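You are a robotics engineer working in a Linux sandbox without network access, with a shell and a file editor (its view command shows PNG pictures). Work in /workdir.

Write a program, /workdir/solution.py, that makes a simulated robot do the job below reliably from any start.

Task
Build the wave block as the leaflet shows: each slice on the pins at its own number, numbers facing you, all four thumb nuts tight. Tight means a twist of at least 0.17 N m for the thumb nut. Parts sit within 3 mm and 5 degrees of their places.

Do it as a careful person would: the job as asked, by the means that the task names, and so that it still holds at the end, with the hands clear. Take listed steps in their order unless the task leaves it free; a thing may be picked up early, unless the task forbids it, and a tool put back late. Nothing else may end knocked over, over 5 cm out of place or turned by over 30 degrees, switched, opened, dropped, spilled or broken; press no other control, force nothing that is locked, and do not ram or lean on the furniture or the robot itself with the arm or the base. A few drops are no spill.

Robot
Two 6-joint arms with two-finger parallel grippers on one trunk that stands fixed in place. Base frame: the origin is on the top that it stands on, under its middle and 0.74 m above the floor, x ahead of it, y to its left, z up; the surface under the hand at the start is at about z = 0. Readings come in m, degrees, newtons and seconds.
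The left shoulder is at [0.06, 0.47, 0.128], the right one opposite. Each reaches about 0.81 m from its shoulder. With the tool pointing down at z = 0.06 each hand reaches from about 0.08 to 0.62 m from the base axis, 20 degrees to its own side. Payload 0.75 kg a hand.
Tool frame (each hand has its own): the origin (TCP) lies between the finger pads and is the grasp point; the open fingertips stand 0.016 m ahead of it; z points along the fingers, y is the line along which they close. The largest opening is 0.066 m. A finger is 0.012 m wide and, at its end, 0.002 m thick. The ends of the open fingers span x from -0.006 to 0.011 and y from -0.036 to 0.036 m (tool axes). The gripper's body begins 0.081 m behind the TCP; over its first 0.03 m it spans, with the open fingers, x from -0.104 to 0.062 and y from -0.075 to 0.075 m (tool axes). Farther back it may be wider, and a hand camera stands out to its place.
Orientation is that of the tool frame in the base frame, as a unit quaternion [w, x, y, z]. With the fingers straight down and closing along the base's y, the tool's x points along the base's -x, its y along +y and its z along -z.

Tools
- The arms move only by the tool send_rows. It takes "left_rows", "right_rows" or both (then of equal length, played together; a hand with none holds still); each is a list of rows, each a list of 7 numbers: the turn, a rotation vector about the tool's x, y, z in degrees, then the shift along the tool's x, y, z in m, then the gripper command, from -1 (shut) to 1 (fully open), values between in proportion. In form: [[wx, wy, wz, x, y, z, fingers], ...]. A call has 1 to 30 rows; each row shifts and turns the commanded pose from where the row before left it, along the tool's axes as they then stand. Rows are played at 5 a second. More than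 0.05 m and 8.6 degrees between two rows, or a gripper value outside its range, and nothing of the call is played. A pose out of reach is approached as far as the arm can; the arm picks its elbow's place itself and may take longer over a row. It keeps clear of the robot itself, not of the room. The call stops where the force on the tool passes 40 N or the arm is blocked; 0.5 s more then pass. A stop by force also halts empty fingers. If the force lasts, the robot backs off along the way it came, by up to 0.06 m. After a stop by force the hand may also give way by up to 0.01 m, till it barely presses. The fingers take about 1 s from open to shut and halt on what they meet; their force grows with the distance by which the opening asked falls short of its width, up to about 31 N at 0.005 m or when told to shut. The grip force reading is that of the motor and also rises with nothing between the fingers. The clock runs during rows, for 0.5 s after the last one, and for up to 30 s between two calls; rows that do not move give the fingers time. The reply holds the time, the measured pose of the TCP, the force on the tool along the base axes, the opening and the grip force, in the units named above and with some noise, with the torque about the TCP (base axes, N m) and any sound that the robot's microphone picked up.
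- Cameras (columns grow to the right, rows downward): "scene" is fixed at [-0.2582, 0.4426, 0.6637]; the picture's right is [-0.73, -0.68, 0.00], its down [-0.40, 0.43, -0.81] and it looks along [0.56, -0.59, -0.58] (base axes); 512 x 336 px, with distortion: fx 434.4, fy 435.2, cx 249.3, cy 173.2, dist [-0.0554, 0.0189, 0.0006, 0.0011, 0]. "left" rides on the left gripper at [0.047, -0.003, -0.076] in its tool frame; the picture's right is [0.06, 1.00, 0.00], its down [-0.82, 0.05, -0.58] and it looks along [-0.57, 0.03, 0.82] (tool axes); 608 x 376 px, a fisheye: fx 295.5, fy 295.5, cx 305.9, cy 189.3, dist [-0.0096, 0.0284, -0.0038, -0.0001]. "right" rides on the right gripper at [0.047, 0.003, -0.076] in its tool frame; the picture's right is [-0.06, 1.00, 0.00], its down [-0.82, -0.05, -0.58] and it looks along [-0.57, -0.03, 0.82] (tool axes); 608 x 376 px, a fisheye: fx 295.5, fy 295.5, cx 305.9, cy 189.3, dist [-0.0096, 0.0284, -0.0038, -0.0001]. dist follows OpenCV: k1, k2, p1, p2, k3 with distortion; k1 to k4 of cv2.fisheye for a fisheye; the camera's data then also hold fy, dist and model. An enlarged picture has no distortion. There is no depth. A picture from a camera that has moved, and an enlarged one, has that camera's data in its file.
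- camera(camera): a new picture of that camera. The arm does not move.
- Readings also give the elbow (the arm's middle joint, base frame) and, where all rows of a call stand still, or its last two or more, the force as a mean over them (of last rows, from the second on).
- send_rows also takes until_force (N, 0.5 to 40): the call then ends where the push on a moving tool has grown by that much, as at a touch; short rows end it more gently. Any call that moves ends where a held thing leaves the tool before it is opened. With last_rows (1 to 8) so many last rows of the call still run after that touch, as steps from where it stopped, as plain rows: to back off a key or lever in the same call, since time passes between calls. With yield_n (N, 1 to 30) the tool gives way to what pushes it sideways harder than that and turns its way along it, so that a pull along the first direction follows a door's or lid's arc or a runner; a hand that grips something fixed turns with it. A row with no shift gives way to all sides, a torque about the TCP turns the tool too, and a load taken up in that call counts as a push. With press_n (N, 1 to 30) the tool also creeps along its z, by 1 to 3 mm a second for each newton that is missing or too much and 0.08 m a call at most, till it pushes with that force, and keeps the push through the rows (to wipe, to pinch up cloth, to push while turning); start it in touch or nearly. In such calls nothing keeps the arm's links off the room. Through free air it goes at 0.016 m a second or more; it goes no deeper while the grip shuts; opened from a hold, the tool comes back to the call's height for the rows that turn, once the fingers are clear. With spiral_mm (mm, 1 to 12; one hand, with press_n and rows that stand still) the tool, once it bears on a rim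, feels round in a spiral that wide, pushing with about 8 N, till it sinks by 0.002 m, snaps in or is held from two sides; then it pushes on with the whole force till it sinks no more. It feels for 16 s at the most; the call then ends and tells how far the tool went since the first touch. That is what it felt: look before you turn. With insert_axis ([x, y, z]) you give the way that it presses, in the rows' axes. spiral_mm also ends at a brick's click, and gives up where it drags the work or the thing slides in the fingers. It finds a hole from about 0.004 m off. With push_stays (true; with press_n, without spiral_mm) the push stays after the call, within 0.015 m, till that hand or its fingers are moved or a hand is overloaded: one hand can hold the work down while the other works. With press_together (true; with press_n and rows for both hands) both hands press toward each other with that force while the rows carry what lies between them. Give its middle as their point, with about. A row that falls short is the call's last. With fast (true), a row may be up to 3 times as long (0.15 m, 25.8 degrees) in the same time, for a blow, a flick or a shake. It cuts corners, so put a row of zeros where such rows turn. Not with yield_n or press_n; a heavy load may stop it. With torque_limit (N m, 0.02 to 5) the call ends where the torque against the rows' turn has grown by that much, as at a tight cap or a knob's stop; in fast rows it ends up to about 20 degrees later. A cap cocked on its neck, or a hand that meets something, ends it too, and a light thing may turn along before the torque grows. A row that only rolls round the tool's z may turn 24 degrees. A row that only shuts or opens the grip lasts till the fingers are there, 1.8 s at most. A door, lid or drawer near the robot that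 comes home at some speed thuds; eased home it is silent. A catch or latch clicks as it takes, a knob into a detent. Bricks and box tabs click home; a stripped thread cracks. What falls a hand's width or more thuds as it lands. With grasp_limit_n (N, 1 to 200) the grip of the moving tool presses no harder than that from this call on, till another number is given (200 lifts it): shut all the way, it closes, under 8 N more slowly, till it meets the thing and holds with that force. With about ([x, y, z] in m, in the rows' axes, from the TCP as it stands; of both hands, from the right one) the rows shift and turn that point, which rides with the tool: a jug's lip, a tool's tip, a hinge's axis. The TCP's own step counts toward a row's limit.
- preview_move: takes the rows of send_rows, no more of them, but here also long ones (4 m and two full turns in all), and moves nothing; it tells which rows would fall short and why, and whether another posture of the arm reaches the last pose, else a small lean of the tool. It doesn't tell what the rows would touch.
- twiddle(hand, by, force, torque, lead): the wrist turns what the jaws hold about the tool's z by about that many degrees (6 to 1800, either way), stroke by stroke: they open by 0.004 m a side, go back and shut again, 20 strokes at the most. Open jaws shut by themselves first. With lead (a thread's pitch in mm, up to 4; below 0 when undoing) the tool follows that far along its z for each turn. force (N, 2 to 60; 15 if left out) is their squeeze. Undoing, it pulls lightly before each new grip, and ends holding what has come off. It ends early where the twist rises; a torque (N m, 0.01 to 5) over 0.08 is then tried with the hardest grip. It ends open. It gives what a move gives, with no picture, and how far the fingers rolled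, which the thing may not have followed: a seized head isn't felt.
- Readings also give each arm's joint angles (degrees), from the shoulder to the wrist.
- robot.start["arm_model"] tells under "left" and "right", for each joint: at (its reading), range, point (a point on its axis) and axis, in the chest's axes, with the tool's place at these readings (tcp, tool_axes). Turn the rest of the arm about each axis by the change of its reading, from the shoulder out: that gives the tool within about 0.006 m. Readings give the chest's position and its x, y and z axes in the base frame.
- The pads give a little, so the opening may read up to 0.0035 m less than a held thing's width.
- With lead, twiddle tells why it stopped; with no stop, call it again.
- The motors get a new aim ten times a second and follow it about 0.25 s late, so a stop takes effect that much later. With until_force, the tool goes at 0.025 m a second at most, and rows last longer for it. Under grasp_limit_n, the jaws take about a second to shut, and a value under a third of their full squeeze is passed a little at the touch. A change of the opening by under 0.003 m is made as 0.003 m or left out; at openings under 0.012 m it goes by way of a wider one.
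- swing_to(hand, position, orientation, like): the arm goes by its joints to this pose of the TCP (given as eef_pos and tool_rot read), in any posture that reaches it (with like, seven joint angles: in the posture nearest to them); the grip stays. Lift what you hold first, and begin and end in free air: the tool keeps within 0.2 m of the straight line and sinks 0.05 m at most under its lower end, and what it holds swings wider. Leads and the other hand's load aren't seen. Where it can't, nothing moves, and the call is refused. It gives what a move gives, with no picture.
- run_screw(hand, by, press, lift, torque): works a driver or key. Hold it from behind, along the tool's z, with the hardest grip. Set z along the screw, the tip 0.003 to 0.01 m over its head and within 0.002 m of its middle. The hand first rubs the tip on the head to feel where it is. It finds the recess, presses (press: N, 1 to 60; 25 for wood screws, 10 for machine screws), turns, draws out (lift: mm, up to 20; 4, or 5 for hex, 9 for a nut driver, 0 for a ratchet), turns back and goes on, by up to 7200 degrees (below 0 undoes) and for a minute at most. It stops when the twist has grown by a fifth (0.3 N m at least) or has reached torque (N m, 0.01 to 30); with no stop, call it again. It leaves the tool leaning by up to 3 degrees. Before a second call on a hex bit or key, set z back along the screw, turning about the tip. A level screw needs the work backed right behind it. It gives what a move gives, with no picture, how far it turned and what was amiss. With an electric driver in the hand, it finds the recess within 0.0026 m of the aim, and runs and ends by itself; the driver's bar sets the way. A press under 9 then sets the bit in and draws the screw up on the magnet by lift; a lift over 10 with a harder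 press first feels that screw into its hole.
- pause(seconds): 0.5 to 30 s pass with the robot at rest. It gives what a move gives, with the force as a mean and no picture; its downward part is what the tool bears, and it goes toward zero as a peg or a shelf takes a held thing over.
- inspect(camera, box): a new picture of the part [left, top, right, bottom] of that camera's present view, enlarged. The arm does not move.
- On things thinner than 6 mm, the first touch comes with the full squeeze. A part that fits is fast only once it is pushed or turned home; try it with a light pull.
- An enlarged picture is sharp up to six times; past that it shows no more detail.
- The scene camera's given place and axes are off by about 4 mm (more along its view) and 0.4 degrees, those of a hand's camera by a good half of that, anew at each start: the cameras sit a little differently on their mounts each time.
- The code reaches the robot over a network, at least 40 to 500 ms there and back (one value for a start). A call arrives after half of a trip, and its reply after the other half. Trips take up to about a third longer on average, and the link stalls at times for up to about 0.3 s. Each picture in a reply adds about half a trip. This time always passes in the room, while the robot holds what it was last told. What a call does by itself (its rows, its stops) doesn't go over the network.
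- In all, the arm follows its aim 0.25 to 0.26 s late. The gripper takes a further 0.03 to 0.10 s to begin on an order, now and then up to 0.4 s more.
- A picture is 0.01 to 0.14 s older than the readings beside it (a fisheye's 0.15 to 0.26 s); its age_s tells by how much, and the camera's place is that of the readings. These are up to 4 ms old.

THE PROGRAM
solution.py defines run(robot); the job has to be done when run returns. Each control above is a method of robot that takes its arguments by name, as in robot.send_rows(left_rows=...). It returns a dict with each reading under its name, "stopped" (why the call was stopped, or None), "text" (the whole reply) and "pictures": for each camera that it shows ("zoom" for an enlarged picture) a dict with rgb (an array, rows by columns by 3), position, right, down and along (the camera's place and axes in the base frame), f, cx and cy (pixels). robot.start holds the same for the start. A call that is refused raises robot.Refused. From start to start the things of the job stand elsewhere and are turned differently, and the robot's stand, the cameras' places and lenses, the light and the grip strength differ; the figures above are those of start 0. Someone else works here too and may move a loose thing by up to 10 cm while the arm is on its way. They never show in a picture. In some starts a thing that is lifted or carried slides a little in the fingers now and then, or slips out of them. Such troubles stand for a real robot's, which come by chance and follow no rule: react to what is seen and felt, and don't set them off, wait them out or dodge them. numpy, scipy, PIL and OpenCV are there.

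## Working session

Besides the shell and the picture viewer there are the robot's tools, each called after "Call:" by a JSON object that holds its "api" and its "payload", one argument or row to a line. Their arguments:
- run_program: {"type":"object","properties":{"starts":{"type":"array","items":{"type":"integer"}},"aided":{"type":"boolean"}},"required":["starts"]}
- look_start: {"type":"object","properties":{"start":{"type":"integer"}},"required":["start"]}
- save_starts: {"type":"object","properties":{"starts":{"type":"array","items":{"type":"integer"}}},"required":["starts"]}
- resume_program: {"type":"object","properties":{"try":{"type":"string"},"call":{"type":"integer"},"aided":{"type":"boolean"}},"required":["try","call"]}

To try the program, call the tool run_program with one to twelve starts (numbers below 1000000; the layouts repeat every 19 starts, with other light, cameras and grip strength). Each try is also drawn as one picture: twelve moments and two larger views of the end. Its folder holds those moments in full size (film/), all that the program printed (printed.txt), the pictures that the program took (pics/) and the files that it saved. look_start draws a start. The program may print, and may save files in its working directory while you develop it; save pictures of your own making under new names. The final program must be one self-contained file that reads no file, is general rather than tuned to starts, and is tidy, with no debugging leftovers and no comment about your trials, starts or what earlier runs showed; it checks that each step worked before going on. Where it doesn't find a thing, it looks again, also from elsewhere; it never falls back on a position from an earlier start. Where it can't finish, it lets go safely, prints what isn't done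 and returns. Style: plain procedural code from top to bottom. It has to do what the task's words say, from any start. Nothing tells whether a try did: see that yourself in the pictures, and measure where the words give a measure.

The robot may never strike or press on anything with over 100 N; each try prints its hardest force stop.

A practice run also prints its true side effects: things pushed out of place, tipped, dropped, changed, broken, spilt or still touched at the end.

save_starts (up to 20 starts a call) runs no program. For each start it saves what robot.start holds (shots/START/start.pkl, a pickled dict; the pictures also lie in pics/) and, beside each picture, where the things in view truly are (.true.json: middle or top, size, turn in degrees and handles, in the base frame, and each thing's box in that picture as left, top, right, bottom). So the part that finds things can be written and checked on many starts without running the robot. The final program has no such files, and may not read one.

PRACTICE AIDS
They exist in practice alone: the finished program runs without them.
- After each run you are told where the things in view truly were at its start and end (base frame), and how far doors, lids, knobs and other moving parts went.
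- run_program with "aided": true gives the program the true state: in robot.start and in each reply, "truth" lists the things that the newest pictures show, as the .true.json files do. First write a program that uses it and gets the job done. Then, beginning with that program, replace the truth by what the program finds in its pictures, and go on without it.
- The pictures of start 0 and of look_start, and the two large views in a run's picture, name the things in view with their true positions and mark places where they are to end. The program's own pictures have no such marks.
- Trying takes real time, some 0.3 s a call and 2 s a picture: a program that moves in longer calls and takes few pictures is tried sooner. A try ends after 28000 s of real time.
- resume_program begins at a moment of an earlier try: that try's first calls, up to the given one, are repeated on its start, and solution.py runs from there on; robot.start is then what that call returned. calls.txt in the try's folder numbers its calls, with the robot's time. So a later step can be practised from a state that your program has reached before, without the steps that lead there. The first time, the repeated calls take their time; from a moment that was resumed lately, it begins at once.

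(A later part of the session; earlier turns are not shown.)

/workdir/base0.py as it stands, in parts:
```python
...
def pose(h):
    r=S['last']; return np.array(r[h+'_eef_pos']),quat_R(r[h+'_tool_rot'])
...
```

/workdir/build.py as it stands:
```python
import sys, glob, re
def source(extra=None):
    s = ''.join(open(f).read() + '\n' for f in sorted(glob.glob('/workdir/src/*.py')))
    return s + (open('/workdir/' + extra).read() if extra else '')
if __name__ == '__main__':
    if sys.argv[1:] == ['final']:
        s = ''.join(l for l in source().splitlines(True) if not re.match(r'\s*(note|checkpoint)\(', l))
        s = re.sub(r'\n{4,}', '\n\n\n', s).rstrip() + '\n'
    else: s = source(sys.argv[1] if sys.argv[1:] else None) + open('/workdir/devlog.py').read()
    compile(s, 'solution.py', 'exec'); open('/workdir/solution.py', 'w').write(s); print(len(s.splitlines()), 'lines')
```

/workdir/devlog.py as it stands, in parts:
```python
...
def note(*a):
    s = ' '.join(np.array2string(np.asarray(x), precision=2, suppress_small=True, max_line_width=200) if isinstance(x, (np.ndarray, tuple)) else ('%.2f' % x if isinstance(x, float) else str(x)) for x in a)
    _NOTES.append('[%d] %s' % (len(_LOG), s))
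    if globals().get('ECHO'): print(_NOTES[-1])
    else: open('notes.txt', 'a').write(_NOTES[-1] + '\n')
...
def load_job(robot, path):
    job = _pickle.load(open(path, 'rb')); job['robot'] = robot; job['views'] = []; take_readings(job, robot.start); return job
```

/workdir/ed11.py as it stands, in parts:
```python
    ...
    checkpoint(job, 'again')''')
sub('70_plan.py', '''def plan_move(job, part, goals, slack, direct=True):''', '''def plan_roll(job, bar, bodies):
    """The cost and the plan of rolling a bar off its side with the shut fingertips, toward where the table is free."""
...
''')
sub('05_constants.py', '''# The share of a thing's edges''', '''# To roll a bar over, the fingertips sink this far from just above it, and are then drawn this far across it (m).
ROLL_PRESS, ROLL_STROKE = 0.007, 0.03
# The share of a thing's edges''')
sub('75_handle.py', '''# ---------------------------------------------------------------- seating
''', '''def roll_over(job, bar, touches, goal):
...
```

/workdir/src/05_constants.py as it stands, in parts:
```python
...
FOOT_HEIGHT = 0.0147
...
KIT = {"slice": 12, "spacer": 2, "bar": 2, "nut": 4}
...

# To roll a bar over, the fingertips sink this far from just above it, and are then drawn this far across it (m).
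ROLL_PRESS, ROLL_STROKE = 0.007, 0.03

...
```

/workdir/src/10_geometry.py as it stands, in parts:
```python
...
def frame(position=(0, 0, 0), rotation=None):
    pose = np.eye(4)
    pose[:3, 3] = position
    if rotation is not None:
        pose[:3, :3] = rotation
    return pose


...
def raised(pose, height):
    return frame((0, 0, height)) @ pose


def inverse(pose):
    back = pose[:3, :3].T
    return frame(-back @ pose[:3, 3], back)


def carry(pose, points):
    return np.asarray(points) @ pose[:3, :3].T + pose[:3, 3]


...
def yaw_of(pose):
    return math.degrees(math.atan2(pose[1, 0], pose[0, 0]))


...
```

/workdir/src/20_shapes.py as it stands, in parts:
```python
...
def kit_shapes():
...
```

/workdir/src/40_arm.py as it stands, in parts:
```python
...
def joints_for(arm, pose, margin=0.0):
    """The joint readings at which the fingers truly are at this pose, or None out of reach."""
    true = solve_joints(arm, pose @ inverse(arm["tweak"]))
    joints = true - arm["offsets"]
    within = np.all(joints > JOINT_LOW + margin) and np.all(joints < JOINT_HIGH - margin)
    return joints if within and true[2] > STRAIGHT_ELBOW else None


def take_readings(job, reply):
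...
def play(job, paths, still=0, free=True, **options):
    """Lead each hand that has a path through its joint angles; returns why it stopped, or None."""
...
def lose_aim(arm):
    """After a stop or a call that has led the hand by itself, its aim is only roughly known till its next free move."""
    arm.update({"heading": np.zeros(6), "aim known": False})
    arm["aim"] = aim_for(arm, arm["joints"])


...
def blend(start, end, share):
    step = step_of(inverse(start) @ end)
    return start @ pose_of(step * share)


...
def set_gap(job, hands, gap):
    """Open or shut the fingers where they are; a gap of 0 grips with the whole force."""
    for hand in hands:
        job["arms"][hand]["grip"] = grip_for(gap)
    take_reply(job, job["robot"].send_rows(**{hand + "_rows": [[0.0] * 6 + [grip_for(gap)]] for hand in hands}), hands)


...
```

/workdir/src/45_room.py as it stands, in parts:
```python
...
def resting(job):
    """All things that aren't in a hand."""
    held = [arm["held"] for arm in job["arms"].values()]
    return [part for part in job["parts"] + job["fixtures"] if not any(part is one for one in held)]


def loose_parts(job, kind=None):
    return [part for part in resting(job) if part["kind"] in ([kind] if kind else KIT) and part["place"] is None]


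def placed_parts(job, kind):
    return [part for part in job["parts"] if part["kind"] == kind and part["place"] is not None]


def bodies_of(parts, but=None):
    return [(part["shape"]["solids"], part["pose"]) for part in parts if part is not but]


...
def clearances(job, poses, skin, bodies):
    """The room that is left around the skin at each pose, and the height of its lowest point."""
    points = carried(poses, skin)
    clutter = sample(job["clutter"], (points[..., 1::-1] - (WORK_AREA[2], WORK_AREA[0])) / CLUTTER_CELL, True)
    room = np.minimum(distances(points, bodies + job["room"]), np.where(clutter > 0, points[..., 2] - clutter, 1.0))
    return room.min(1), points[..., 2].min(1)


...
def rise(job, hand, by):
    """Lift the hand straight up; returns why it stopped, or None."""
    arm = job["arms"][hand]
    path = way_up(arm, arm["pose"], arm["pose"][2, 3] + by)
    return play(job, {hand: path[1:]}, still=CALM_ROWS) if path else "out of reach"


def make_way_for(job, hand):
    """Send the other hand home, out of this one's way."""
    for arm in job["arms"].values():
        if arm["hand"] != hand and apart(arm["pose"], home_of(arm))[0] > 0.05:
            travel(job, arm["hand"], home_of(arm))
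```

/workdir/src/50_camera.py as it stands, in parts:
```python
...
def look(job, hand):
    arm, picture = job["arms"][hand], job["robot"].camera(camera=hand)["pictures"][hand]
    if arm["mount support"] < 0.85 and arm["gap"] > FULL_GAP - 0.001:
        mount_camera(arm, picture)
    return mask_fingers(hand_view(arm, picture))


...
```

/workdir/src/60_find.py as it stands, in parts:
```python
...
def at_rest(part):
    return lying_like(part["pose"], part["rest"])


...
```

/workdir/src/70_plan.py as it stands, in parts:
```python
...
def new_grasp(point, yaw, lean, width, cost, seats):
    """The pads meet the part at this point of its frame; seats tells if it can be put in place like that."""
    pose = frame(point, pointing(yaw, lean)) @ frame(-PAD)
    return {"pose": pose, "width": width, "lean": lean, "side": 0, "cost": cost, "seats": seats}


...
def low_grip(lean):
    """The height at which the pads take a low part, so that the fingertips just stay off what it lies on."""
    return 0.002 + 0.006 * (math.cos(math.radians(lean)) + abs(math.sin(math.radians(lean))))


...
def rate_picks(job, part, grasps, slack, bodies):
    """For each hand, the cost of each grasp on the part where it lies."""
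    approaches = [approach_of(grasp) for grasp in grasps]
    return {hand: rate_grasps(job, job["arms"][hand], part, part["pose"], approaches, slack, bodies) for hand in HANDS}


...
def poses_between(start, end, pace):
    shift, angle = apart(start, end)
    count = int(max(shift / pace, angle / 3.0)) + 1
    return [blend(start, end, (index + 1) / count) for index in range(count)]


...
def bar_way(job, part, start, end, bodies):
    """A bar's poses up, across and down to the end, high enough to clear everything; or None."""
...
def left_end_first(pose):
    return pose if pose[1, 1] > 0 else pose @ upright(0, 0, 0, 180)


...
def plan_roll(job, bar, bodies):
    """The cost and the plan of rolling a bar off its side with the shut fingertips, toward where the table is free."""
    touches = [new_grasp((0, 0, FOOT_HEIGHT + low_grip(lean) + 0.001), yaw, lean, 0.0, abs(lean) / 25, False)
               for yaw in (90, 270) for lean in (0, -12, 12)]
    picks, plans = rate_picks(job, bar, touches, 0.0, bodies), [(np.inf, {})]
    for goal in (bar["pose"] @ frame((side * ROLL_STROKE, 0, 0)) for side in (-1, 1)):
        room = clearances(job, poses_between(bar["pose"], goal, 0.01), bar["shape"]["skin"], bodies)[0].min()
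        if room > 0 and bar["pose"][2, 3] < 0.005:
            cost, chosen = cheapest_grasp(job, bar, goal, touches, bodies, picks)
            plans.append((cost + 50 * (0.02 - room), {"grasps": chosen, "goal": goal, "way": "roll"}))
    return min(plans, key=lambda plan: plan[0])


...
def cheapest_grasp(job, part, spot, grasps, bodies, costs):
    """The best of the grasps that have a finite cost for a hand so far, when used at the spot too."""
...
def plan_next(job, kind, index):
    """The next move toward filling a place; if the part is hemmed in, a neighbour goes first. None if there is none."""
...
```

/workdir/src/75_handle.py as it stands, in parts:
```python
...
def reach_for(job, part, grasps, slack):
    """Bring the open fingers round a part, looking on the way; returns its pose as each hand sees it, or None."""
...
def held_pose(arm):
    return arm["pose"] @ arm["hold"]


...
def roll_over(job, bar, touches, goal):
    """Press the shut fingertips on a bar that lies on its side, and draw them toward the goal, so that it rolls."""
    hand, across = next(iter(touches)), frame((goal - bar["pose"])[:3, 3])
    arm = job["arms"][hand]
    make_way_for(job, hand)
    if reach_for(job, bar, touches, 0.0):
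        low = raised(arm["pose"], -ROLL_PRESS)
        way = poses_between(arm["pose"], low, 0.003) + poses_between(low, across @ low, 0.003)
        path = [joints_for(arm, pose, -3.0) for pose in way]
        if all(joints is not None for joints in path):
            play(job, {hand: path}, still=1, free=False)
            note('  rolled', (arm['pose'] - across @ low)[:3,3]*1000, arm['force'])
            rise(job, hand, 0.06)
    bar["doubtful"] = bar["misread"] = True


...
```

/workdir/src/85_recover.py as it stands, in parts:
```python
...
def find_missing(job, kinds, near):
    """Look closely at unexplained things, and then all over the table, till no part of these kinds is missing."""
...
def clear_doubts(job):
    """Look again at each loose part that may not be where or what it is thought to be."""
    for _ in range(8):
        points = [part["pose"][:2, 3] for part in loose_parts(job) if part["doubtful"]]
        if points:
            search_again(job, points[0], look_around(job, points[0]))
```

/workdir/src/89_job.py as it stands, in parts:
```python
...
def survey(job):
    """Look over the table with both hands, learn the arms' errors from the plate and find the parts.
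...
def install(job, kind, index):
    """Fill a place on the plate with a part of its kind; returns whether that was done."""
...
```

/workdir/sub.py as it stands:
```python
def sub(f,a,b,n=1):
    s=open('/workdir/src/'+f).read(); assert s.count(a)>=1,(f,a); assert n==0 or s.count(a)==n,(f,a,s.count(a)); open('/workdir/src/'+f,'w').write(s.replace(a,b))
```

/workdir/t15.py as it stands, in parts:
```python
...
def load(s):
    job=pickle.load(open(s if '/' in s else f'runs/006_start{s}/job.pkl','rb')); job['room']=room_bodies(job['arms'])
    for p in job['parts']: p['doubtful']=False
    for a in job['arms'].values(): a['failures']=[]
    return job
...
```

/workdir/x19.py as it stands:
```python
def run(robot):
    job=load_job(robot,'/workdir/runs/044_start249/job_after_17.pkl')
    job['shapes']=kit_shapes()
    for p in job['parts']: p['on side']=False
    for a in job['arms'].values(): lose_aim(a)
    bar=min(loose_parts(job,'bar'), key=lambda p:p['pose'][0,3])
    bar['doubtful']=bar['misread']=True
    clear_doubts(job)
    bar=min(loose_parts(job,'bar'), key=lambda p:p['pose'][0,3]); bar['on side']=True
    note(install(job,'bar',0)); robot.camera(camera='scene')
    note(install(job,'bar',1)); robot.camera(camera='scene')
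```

View /workdir/v/m.png

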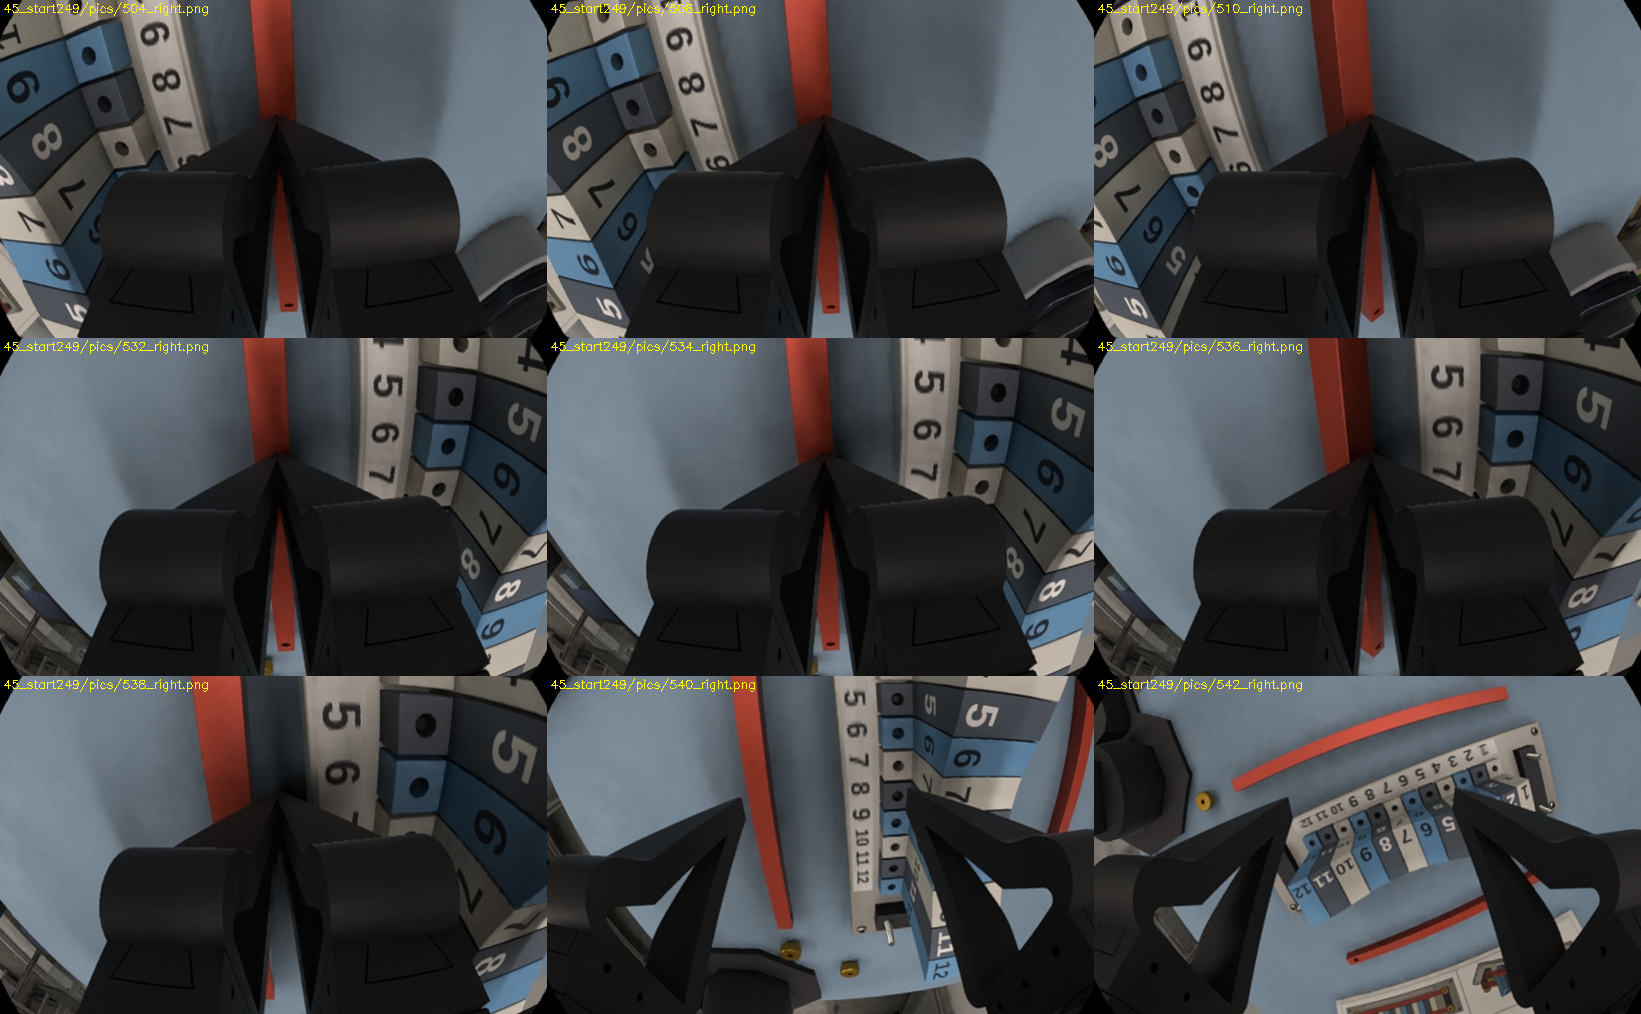

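```bash
cd /workdir; python3 - <<'E'
from sub import sub
sub('75_handle.py','''    """Press the shut fingertips on a bar that lies on its side, and draw them toward the goal, so that it rolls."""
    hand, across = next(iter(touches)), frame((goal - bar["pose"])[:3, 3])
    arm = job["arms"][hand]
    make_way_for(job, hand)
    if reach_for(job, bar, touches, 0.0):
        low = raised(arm["pose"], -ROLL_PRESS)
        way = poses_between(arm["pose"], low, 0.003) + poses_between(low, across @ low, 0.003)
        path = [joints_for(arm, pose, -3.0) for pose in way]
        if all(joints is not None for joints in path):
            play(job, {hand: path}, still=1, free=False)
            note('  rolled', (arm['pose'] - across @ low)[:3,3]*1000, arm['force'])
            rise(job, hand, 0.06)
''','''    """Press the shut fingertips on a bar that lies on its side, and draw them over its edge, so that it rolls."""
    hand, across = next(iter(touches)), (goal - bar["pose"])[:3, 3]
    arm = job["arms"][hand]
    make_way_for(job, hand)
    if reach_for(job, bar, touches, 0.0):
        note('  roll from', arm['pose'][:3,3]*1000, across*1000)
        step = [0.0] * 3 + [float(value) for value in across @ arm["aim"][:3, :3] / 26] + [arm["grip"]]
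        rows = [[0.0] * 6 + [arm["grip"]]] * 4 + [step] * 26
        take_readings(job, job["robot"].send_rows(**{hand + "_rows": rows}, press_n=ROLL_FORCE))
        note('  rolled', arm['pose'][:3,3]*1000, arm['force'], look(job, hand) and 0)
        lose_aim(arm)
        rise(job, hand, 0.06)
''')
sub('05_constants.py','''# To roll a bar over, the fingertips sink this far from just above it, and are then drawn this far across it (m).
ROLL_PRESS, ROLL_STROKE = 0.007, 0.03''','''# To roll a bar over, the fingertips press on it this hard (N) and are drawn this far across it (m).
ROLL_FORCE, ROLL_STROKE = 6, 0.026''')
E
python3 build.py x19.py
```

```text
2700 lines
```

Call:
{"api": "resume_program", "payload": {
  "try": "044_start249",
  "call": 446
}}

```text
start 249: the program ran to its end; ended at 865 s after 85 calls; force stops 0; side effects: none; picture: runs/050_start249/film.png
truly, at the start (base frame, m): contour slice middle [0.327, -0.443, 0.036], turned -124.0 degrees; contour slice middle [0.262, 0.236, 0.039], turned -89.0 degrees; contour slice middle [0.466, -0.471, 0.039], turned -95.0 degrees; contour slice middle [0.507, 0.151, 0.038], turned -104.0 degrees; contour slice middle [0.446, -0.35, 0.035], turned -87.0 degrees; contour slice middle [0.227, 0.096, 0.031], turned -108.0 degrees; contour slice middle [0.381, 0.259, 0.028], turned -88.0 degrees; contour slice middle [0.429, -0.428, 0.029], turned -99.0 degrees; contour slice middle [0.254, 0.165, 0.033], turned -120.0 degrees; contour slice middle [0.25, -0.368, 0.038], turned -85.0 degrees; contour slice middle [0.464, 0.104, 0.043], turned -84.0 degrees; contour slice middle [0.35, -0.348, 0.046], turned -104.0 degrees; spacer block middle [0.471, 0.001, 0.008], turned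 3.0 degrees; clamp bar middle [0.368, -0.129, 0.008], turned -89.0 degrees; spacer block middle [0.474, -0.258, 0.008], turned 0.0 degrees; clamp bar middle [0.415, -0.133, 0.008], turned -85.0 degrees
truly, at the end (base frame, m): contour slice middle [0.275, -0.041, 0.05], turned -90.0 degrees; contour slice middle [0.275, -0.059, 0.053], turned -90.0 degrees; contour slice middle [0.275, -0.078, 0.053], turned -90.0 degrees; contour slice middle [0.275, -0.097, 0.052], turned -90.0 degrees; contour slice middle [0.275, -0.116, 0.049], turned -90.0 degrees; contour slice middle [0.275, -0.135, 0.045], turned -90.0 degrees; contour slice middle [0.275, -0.154, 0.042], turned -90.0 degrees; contour slice middle [0.275, -0.173, 0.043], turned -90.0 degrees; contour slice middle [0.275, -0.192, 0.047], turned -90.0 degrees; contour slice middle [0.275, -0.211, 0.052], turned -91.0 degrees; contour slice middle [0.275, -0.23, 0.057], turned -90.0 degrees; contour slice middle [0.275, -0.249, 0.06], turned -90.0 degrees; spacer block middle [0.275, 0.005, 0.022], turned 90.0 degrees; clamp bar middle [0.245, -0.144, 0.037], turned -90.0 degrees; spacer block middle [0.276, -0.294, 0.022], turned 90.0 degrees; clamp bar middle [0.306, -0.144, 0.037], turned -90.0 degrees
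calls 85 real 128 cpu 12
```

```bash
cd /workdir; cut -c1-220 runs/050_start249/notes.txt | grep -v "settle\|hold\|  plate\| off \|refit\|gripped"
```

```text
[8]   again a nut 0.74 2 [ 1.3  -1.45  0.68]
[8]   again a bar 0.35 4 [  0.48 109.26   1.6 ]
[8] search_again [ 0.19 -0.14] False 4 [('a bar', 0, [0.184, -0.148], 0.93)]
[8]   holes [ 0.18 -0.15  0.  ] [(0.88, 28), (0.78, 28), (0.77, 28), (0.86, 14)]
[8] checkpoint again
[8] plan a bar [ 0.18 -0.15] cost 0.10 roll [ 0.16 -0.15] [('right', 0, 0, 0)]
[15]   roll from [ 183.51 -142.03   35.86] [-25.96   1.44   0.  ]
[17]   rolled [ 160.32 -140.32   20.46] [1.3 1.6 3.2] 0
[26]   again a nut 0.70 2 [ 0.03  0.78 -0.84]
[26]   again a bar 0.96 4 [-3.37 -1.25  0.78]
[26] search_again [ 0.18 -0.15] False 4 [('a bar', 0, [0.181, -0.147], 0.96)]
[26]   holes [ 0.18 -0.15  0.  ] [(0.82, 28), (0.79, 28), (0.84, 14), (0.0, 0)]
[26] checkpoint again
[26] plan a bar [ 0.18 -0.15] cost 7.91 seat [ 0.25 -0.14] [('left', 0, 0, 14), ('right', 0, 0, 14)]
[46]   enter [-5.   2.6 -6.   0.2] [-4.32  1.1   4.6   4.8 ]
[47]   down [-0.67  0.9  -2.2   4.3 ] [-1.18 -1.1  -1.7  15.3 ]
[53]   seated a bar [ 0.35  1.01  0.12 -0.03  0.28  0.21] 0.66 116
[54]   seated a bar [ 0.24  0.4  -0.44  0.48  0.    0.17] 0.61 119
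[54] checkpoint bar0
[54] True
[55] plan a bar [ 0.42 -0.13] cost 5.77 seat [ 0.31 -0.14] [('left', -12, 0, 14), ('right', 0, 0, 14)]
[75]   enter [-4.89 -0.5  -2.5   1.3 ] [-5.41 -0.6   2.8   2.6 ]
[76]   down [-0.95  0.2   1.3   5.8 ] [-0.07 -2.1   0.6  21.1 ]
[79]   eased [-3.6  3.9 -3.7] [-1.2  0.1  4.1]
[83]   seated a bar [ 0.46 -0.21 -0.68 -0.07  0.81  0.  ] 0.77 117
[84]   seated a bar [ 0.32  0.5  -0.69  0.51  0.43 -0.06] 0.73 117
[84] checkpoint bar1
[84] True
```

```bash
cd /workdir; cat > x19.py <<'E'
def run(robot):
    global ROLL_FORCE
    job=load_job(robot,'/workdir/runs/044_start249/job_after_17.pkl')
    job['shapes']=kit_shapes()
    for p in job['parts']: p['on side']=False
    for a in job['arms'].values(): lose_aim(a)
    bar=min(loose_parts(job,'bar'), key=lambda p:p['pose'][0,3])
    bar['doubtful']=bar['misread']=True
    clear_doubts(job)
    for force in (12,12,12,12,18,18,18,18):
        ROLL_FORCE=force
        bar=min(loose_parts(job,'bar'), key=lambda p:p['pose'][0,3]); was=bar['on side']
        bar['pose']=left_end_first(at_rest(bar))
        touches=[new_grasp((0,0,FOOT_HEIGHT+low_grip(0)+0.001),yaw,0,0.0,0,False) for yaw in (90,270)]
        bodies=bodies_of(resting(job),bar); picks=rate_picks(job,bar,touches,0.0,bodies)
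        goal=bar['pose']@frame((ROLL_STROKE*(-1 if bar['pose'][0,3]>0.168 else 1),0,0))
        cost,chosen=cheapest_grasp(job,bar,goal,touches,bodies,picks)
        if not chosen: note('no touch'); break
        roll_over(job,bar,chosen,goal); clear_doubts(job)
        bar=min(loose_parts(job,'bar'), key=lambda p:p['pose'][0,3])
        note('RESULT', force, list(chosen), was, bar['on side'], bar['pose'][:3,3]*1000, yaw_of(bar['pose']))
E
python3 build.py x19.py
```

```text
2710 lines
```

Call:
{"api": "resume_program", "payload": {
  "try": "044_start249",
  "call": 446
}}

```text
start 249: the program ran to its end; ended at 1014 s after 148 calls; force stops 0; side effects: none; picture: runs/051_start249/film.png
truly, at the start (base frame, m): contour slice middle [0.327, -0.443, 0.036], turned -124.0 degrees; contour slice middle [0.262, 0.236, 0.039], turned -89.0 degrees; contour slice middle [0.466, -0.471, 0.039], turned -95.0 degrees; contour slice middle [0.507, 0.151, 0.038], turned -104.0 degrees; contour slice middle [0.446, -0.35, 0.035], turned -87.0 degrees; contour slice middle [0.227, 0.096, 0.031], turned -108.0 degrees; contour slice middle [0.381, 0.259, 0.028], turned -88.0 degrees; contour slice middle [0.429, -0.428, 0.029], turned -99.0 degrees; contour slice middle [0.254, 0.165, 0.033], turned -120.0 degrees; contour slice middle [0.25, -0.368, 0.038], turned -85.0 degrees; contour slice middle [0.464, 0.104, 0.043], turned -84.0 degrees; contour slice middle [0.35, -0.348, 0.046], turned -104.0 degrees; spacer block middle [0.471, 0.001, 0.008], turned 3.0 degrees; clamp bar middle [0.368, -0.129, 0.008], turned -89.0 degrees; spacer block middle [0.474, -0.258, 0.008], turned 0.0 degrees; clamp bar middle [0.415, -0.133, 0.008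], turned -85.0 degrees
truly, at the end (base frame, m): contour slice middle [0.275, -0.041, 0.05], turned -90.0 degrees; contour slice middle [0.275, -0.059, 0.053], turned -90.0 degrees; contour slice middle [0.275, -0.078, 0.053], turned -90.0 degrees; contour slice middle [0.275, -0.097, 0.052], turned -90.0 degrees; contour slice middle [0.275, -0.116, 0.049], turned -90.0 degrees; contour slice middle [0.275, -0.135, 0.045], turned -90.0 degrees; contour slice middle [0.275, -0.154, 0.042], turned -90.0 degrees; contour slice middle [0.275, -0.173, 0.043], turned -90.0 degrees; contour slice middle [0.275, -0.192, 0.047], turned -90.0 degrees; contour slice middle [0.275, -0.211, 0.052], turned -91.0 degrees; contour slice middle [0.275, -0.23, 0.057], turned -90.0 degrees; contour slice middle [0.275, -0.249, 0.06], turned -90.0 degrees; spacer block middle [0.276, 0.004, 0.022], turned 90.0 degrees; clamp bar middle [0.158, -0.122, 0.007], turned -95.0 degrees; spacer block middle [0.276, -0.294, 0.022], turned 90.0 degrees; clamp bar middle [0.415, -0.133, 0.008], turned -85.0 degrees
calls 148 real 234 cpu 17
```

```bash
cd /workdir; cut -c1-220 runs/051_start249/notes.txt | grep  "roll\|RESULT\|holes\|stopped\|Error\|no touch"
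```

```text
[8]   holes [ 0.18 -0.15  0.  ] [(0.83, 28), (0.75, 28), (0.74, 28), (0.79, 14)]
[15]   roll from [ 184.11 -141.74   35.86] [-25.96   1.44   0.  ]
[17]   rolled [ 159.11 -139.51   23.27] [0.6 0.6 4.2] 0
[26]   holes [ 0.17 -0.14 -0.  ] [(0.0, 28), (0.0, 28), (0.0, 14), (0.0, 14)]
[26] RESULT 12 ['right'] False True [ 171.12 -144.98   -0.34] 175.35
[32]   roll from [ 170.89 -142.6    35.54] [-25.91   2.11   0.  ]
[34]   rolled [ 155.03 -134.72   32.08] [ 8.4  3.2 16.8] 0
[43]   holes [ 0.15 -0.14 -0.  ] [(0.0, 28), (0.0, 28), (0.0, 14), (0.0, 14)]
[43] RESULT 12 ['right'] True True [ 154.81 -139.73   -0.64] 175.68
[50]   roll from [ 154.56 -137.78   34.93] [25.93 -1.96  0.  ]
[52]   rolled [ 174.48 -136.02   32.01] [-6.4 -5.2 13.4] 0
[61]   holes [ 0.17 -0.14 -0.  ] [(0.0, 28), (0.0, 18), (0.0, 14), (0.0, 14)]
[61] RESULT 12 ['right'] True True [ 172.21 -137.61   -0.09] 175.30
[68]   roll from [ 172.61 -136.02   35.64] [-25.91   2.13   0.  ]
[70]   rolled [ 155.9  -131.92   32.03] [ 7.4  1.6 15.5] 0
[79]   holes [ 0.16 -0.13 -0.  ] [(0.01, 28), (0.0, 28), (0.0, 14), (0.0, 14)]
[79] RESULT 12 ['right'] True True [ 158.85 -132.9    -0.19] 176.02
[85]   roll from [ 157.48 -131.89   35.25] [25.94 -1.81  0.  ]
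[87]   rolled [ 176.84 -126.84   32.08] [-9.1 -4.4 20.4] 0
[96]   holes [ 0.18 -0.13 -0.  ] [(0.0, 28), (0.0, 21), (0.0, 16), (0.0, 14)]
[96] RESULT 18 ['right'] True True [ 178.54 -128.2    -0.47] 175.76
[102]   roll from [ 177.37 -125.42   36.7 ] [-25.93   1.92   0.  ]
[104]   rolled [ 164.2  -119.86   32.23] [10.4  2.  24.2] 0
[113]   holes [ 0.16 -0.12 -0.  ] [(0.0, 28), (0.0, 28), (0.0, 28), (0.0, 14)]
[113] RESULT 18 ['right'] True True [ 160.9  -124.53   -0.55] 175.78
[119]   roll from [ 158.75 -121.89   36.4 ] [25.93 -1.91  0.  ]
[121]   rolled [ 176.18 -122.6    31.99] [-8.7 -2.4 17.2] 0
[130]   holes [ 0.18 -0.12 -0.  ] [(0.0, 25), (0.0, 19), (0.01, 14), (0.0, 0)]
[130] RESULT 18 ['right'] True True [ 178.31 -124.3    -0.5 ] 175.80
[137]   roll from [ 177.48 -121.52   35.31] [-25.93   1.9    0.  ]
[139]   rolled [ 163.1  -115.26   32.03] [ 8.6  3.  20.4] 0
[148]   holes [ 0.16 -0.12 -0.  ] [(0.0, 28), (0.0, 28), (0.0, 14), (0.0, 14)]
[148] RESULT 18 ['right'] True True [ 159.17 -120.78   -0.45] 174.71
```

```bash
cd /workdir; python3 - <<'E'
s=open('x19.py').read()
s=s.replace("for force in (12,12,12,12,18,18,18,18):","for force,off in ((12,.005),(12,.005),(12,.005),(12,.005),(12,.0065),(12,.0065),(8,.005),(8,.005),(12,.004),(12,.004)):")
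s=s.replace("""        touches=[new_grasp((0,0,FOOT""","""        side=-1 if bar['pose'][0,3]>0.168 else 1
        touches=[new_grasp((side*off,0,FOOT""").replace("ROLL_STROKE*(-1 if bar['pose'][0,3]>0.168 else 1)","ROLL_STROKE*side").replace("'RESULT', force,","'RESULT', force, off*1000,")
open('x19.py','w').write(s)
E
python3 build.py x19.py
```

```text
2711 lines
```

Call:
{"api": "resume_program", "payload": {
  "try": "044_start249",
  "call": 446
}}

```text
start 249: the program ran to its end; ended at 1094 s after 189 calls; force stops 0; side effects: none; picture: runs/052_start249/film.png
truly, at the start (base frame, m): contour slice middle [0.327, -0.443, 0.036], turned -124.0 degrees; contour slice middle [0.262, 0.236, 0.039], turned -89.0 degrees; contour slice middle [0.466, -0.471, 0.039], turned -95.0 degrees; contour slice middle [0.507, 0.151, 0.038], turned -104.0 degrees; contour slice middle [0.446, -0.35, 0.035], turned -87.0 degrees; contour slice middle [0.227, 0.096, 0.031], turned -108.0 degrees; contour slice middle [0.381, 0.259, 0.028], turned -88.0 degrees; contour slice middle [0.429, -0.428, 0.029], turned -99.0 degrees; contour slice middle [0.254, 0.165, 0.033], turned -120.0 degrees; contour slice middle [0.25, -0.368, 0.038], turned -85.0 degrees; contour slice middle [0.464, 0.104, 0.043], turned -84.0 degrees; contour slice middle [0.35, -0.348, 0.046], turned -104.0 degrees; spacer block middle [0.471, 0.001, 0.008], turned 3.0 degrees; clamp bar middle [0.368, -0.129, 0.008], turned -89.0 degrees; spacer block middle [0.474, -0.258, 0.008], turned 0.0 degrees; clamp bar middle [0.415, -0.133, 0.008], turned -85.0 degrees
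truly, at the end (base frame, m): contour slice middle [0.275, -0.041, 0.05], turned -90.0 degrees; contour slice middle [0.275, -0.059, 0.053], turned -90.0 degrees; contour slice middle [0.275, -0.078, 0.053], turned -90.0 degrees; contour slice middle [0.275, -0.097, 0.052], turned -90.0 degrees; contour slice middle [0.275, -0.116, 0.049], turned -90.0 degrees; contour slice middle [0.275, -0.135, 0.045], turned -90.0 degrees; contour slice middle [0.275, -0.154, 0.042], turned -90.0 degrees; contour slice middle [0.275, -0.173, 0.043], turned -90.0 degrees; contour slice middle [0.275, -0.192, 0.047], turned -90.0 degrees; contour slice middle [0.275, -0.211, 0.052], turned -91.0 degrees; contour slice middle [0.275, -0.23, 0.057], turned -90.0 degrees; contour slice middle [0.275, -0.249, 0.06], turned -90.0 degrees; spacer block middle [0.276, 0.004, 0.022], turned 90.0 degrees; clamp bar middle [0.169, -0.133, 0.008], turned -98.0 degrees; spacer block middle [0.276, -0.294, 0.022], turned 90.0 degrees; clamp bar middle [0.415, -0.133, 0.008], turned -85.0 degrees
calls 189 real 291 cpu 19
```

```bash
cd /workdir; cut -c1-220 runs/052_start249/notes.txt | grep  "roll\|RESULT\|stopped\|Error\|no touch"
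```

```text
[15]   roll from [ 179.19 -141.13   35.35] [-25.96   1.44   0.  ]
[17]   rolled [ 163.94 -139.35   17.65] [10.   0.6 16.2] 0
[26] RESULT 12 5.00 ['right'] False True [ 178.16 -146.87   -0.62] 175.31
[32]   roll from [ 172.29 -144.51   35.64] [-25.91   2.12   0.  ]
[34]   rolled [ 159.93 -142.94   17.84] [13.4  0.3 12.2] 0
[43] RESULT 12 5.00 ['right'] True True [ 178.93 -145.28   -0.38] 175.30
[50]   roll from [ 172.8  -142.31   35.55] [-25.91   2.13   0.  ]
[52]   rolled [ 161.06 -139.56   17.87] [12.3  1.3 11.4] 0
[61] RESULT 12 5.00 ['right'] True True [ 179.52 -143.7    -0.38] 175.30
[69]   roll from [ 173.8  -141.5    36.24] [-25.91   2.13   0.  ]
[71]   rolled [ 158.58 -137.95   17.89] [ 7.2 -1.2 20.1] 0
[80] RESULT 12 5.00 ['right'] True False [ 173.   -141.08    0.11] 176.23
[87]   roll from [ 166.9  -134.92   35.56] [-25.94   1.71   0.  ]
[89]   rolled [ 153.03 -132.74   17.95] [11.   2.8  9.2] 0
[98] RESULT 12 6.50 ['right'] False True [ 167.68 -138.99   -0.3 ] 175.67
[105]   roll from [ 173.62 -136.21   36.77] [25.93 -1.96  0.  ]
[107]   rolled [ 186.39 -137.21   17.97] [-14.4  -6.3  14.5] 0
[116] RESULT 12 6.50 ['right'] True False [ 170.61 -139.24    0.72] 176.79
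[123]   roll from [ 164.89 -133.21   34.85] [-25.96   1.45   0.  ]
[125]   rolled [ 150.73 -131.22   17.87] [10.2 -0.4 17.7] 0
[134] RESULT 8 5.00 ['right'] False False [ 170.71 -138.29    0.48] 176.76
[141]   roll from [ 165.49 -132.32   36.36] [-25.96   1.47   0.  ]
[143]   rolled [ 151.26 -128.13   17.8 ] [ 8.8 -1.4 18.6] 0
[152] RESULT 8 5.00 ['right'] False False [ 170.77 -137.14    0.47] 176.80
[159]   roll from [ 166.2  -130.61   35.26] [-25.96   1.45   0.  ]
[161]   rolled [ 149.8  -123.12   18.24] [ 6.8  1.2 15.4] 0
[170] RESULT 12 4.00 ['right'] False True [ 164.16 -131.78   -0.28] 174.93
[178]   roll from [ 167.64 -129.49   35.97] [25.9 -2.3  0. ]
[180]   rolled [ 184.73 -130.32   17.89] [-12.4  -5.8  16.4] 0
[189] RESULT 12 4.00 ['right'] True False [ 170.24 -131.29    0.67] 172.34
```

```bash
cd /workdir; python3 - <<'E'
from sub import sub
sub('70_plan.py','''    touches = [new_grasp((0, 0, FOOT_HEIGHT + low_grip(lean) + 0.001), yaw, lean, 0.0, abs(lean) / 25, False)
               for yaw in (90, 270) for lean in (0, -12, 12)]
    picks, plans = rate_picks(job, bar, touches, 0.0, bodies), [(np.inf, {})]
    for goal in (bar["pose"] @ frame((side * ROLL_STROKE, 0, 0)) for side in (-1, 1)):
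        room = clearances(job, poses_between(bar["pose"], goal, 0.01), bar["shape"]["skin"], bodies)[0].min()
        if room > 0 and bar["pose"][2, 3] < 0.005:
            cost, chosen = cheapest_grasp(job, bar, goal, touches, bodies, picks)
''','''    plans = [(np.inf, {})]
    for side in (-1, 1):
        goal = bar["pose"] @ frame((side * ROLL_STROKE, 0, 0))
        touches = [new_grasp((side * ROLL_START, 0, FOOT_HEIGHT + low_grip(lean) + 0.001), yaw, lean, 0.0,
                             abs(lean) / 25, False) for yaw in (90, 270) for lean in (0, -12, 12)]
        room = clearances(job, poses_between(bar["pose"], goal, 0.01), bar["shape"]["skin"], bodies)[0].min()
        if room > 0 and bar["pose"][2, 3] < 0.005:
            picks = rate_picks(job, bar, touches, 0.0, bodies)
            cost, chosen = cheapest_grasp(job, bar, raised(goal, -FOOT_HEIGHT), touches, bodies, picks)
''')
sub('05_constants.py','''# To roll a bar over, the fingertips press on it this hard (N) and are drawn this far across it (m).
ROLL_FORCE, ROLL_STROKE = 6, 0.026''','''# To roll a bar over, the fingertips press this hard (N), this far past its middle, and are drawn on this far (m).
ROLL_FORCE, ROLL_START, ROLL_STROKE = 12, 0.0045, 0.022''')
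sub('75_handle.py','''arm["aim"][:3, :3] / 26] + [arm["grip"]]
        rows = [[0.0] * 6 + [arm["grip"]]] * 4 + [step] * 26''','''arm["aim"][:3, :3] / 22] + [arm["grip"]]
        rows = [[0.0] * 6 + [arm["grip"]]] * 4 + [step] * 22''')
sub('75_handle.py',''', arm['force'], look(job, hand) and 0)''',''', arm['force'])''')
E
cat > t78.py <<'E'
exec(open('dev.py').read())
import glob,time
ECHO=True
f=sorted(glob.glob('runs/052_start249/job_again_*.pkl'))[1]
job=pickle.load(open(f,'rb')); job['views']=[]
print([(p['pose'][:3,3].round(3),p['on side']) for p in loose_parts(job,'bar')])
t=time.time(); plan=plan_next(job,'bar',0); print(time.time()-t, plan['way'])
E
python3 t78.py
```

```text
[(array([ 0.42, -0.13, -0.  ]), False), (array([ 0.17, -0.14,  0.  ]), False)]
[0] plan a bar [ 0.17 -0.14] cost 5.31 seat [ 0.25 -0.14] [('left', 0, 0, 14), ('right', 0, 0, 14)]
0.1293337345123291 seat
```

```bash
cd /workdir; sed -i "s#job_again_\*.pkl'))\[1\]#job_again_26.pkl'))[0]#" t78.py; python3 t78.py; cat > x20.py <<'E'
_carry_to=carry_to; _INJ={'n':0}
def carry_to(job, hands, goal, careful):
    """practice only: one hand opens somewhere on a bar's way"""
    arms=[job['arms'][h] for h in hands]
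    idx=len(placed_parts(job,'bar'))
    if len(arms)==2 and careful and _INJ.get(idx,0)<1:
        _INJ[idx]=_INJ.get(idx,0)+1
        rng=np.random.default_rng(int(abs(job['plate'][0,3]*1e7))+idx)
        start=blend(held_pose(arms[0]),held_pose(arms[1]),0.5)
        way=bar_way(job,arms[0]['held'],start,goal,bodies_of(resting(job)))
        paths={arm['hand']:[joints_for(arm,pose@inverse(start)@arm['pose'],-3.0) for pose in way or ()] for arm in arms}
        if way and not any(j is None for p in paths.values() for j in p):
            k=int(rng.integers(2,len(way)+1)); who=hands[int(rng.integers(2))]
            stop=play(job,{h:p[:k] for h,p in paths.items()},still=1)
            if stop: return stop
            note('INJECT slip',idx,who,k,len(way),carry(inverse(job['plate']),held_pose(arms[0])[:3,3])*1000)
            set_gap(job,[who],0.03); job['robot'].camera(camera='scene'); set_gap(job,[who],0.0)
            return 'slipped'
    return _carry_to(job,hands,goal,careful)
def build(job):
    if not survey(job): return
    find_missing(job, KIT, job["plate"][:2, 3])
    for kind, index in [(kind, index) for kind, count in KIT.items() for index in range(count)]:
        if kind=='nut': break
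        if not install(job, kind, index): note('GAVE UP'); break
    job['robot'].camera(camera='scene')
E
python3 build.py x20.py
```

```text
[(array([ 0.42, -0.13, -0.  ]), False), (array([ 0.18, -0.15, -0.  ]), True)]
[0] plan a bar [ 0.18 -0.15] cost 0.08 roll [ 0.16 -0.15] [('right', 0, 0, 0)]
0.09176874160766602 roll
2717 lines
```

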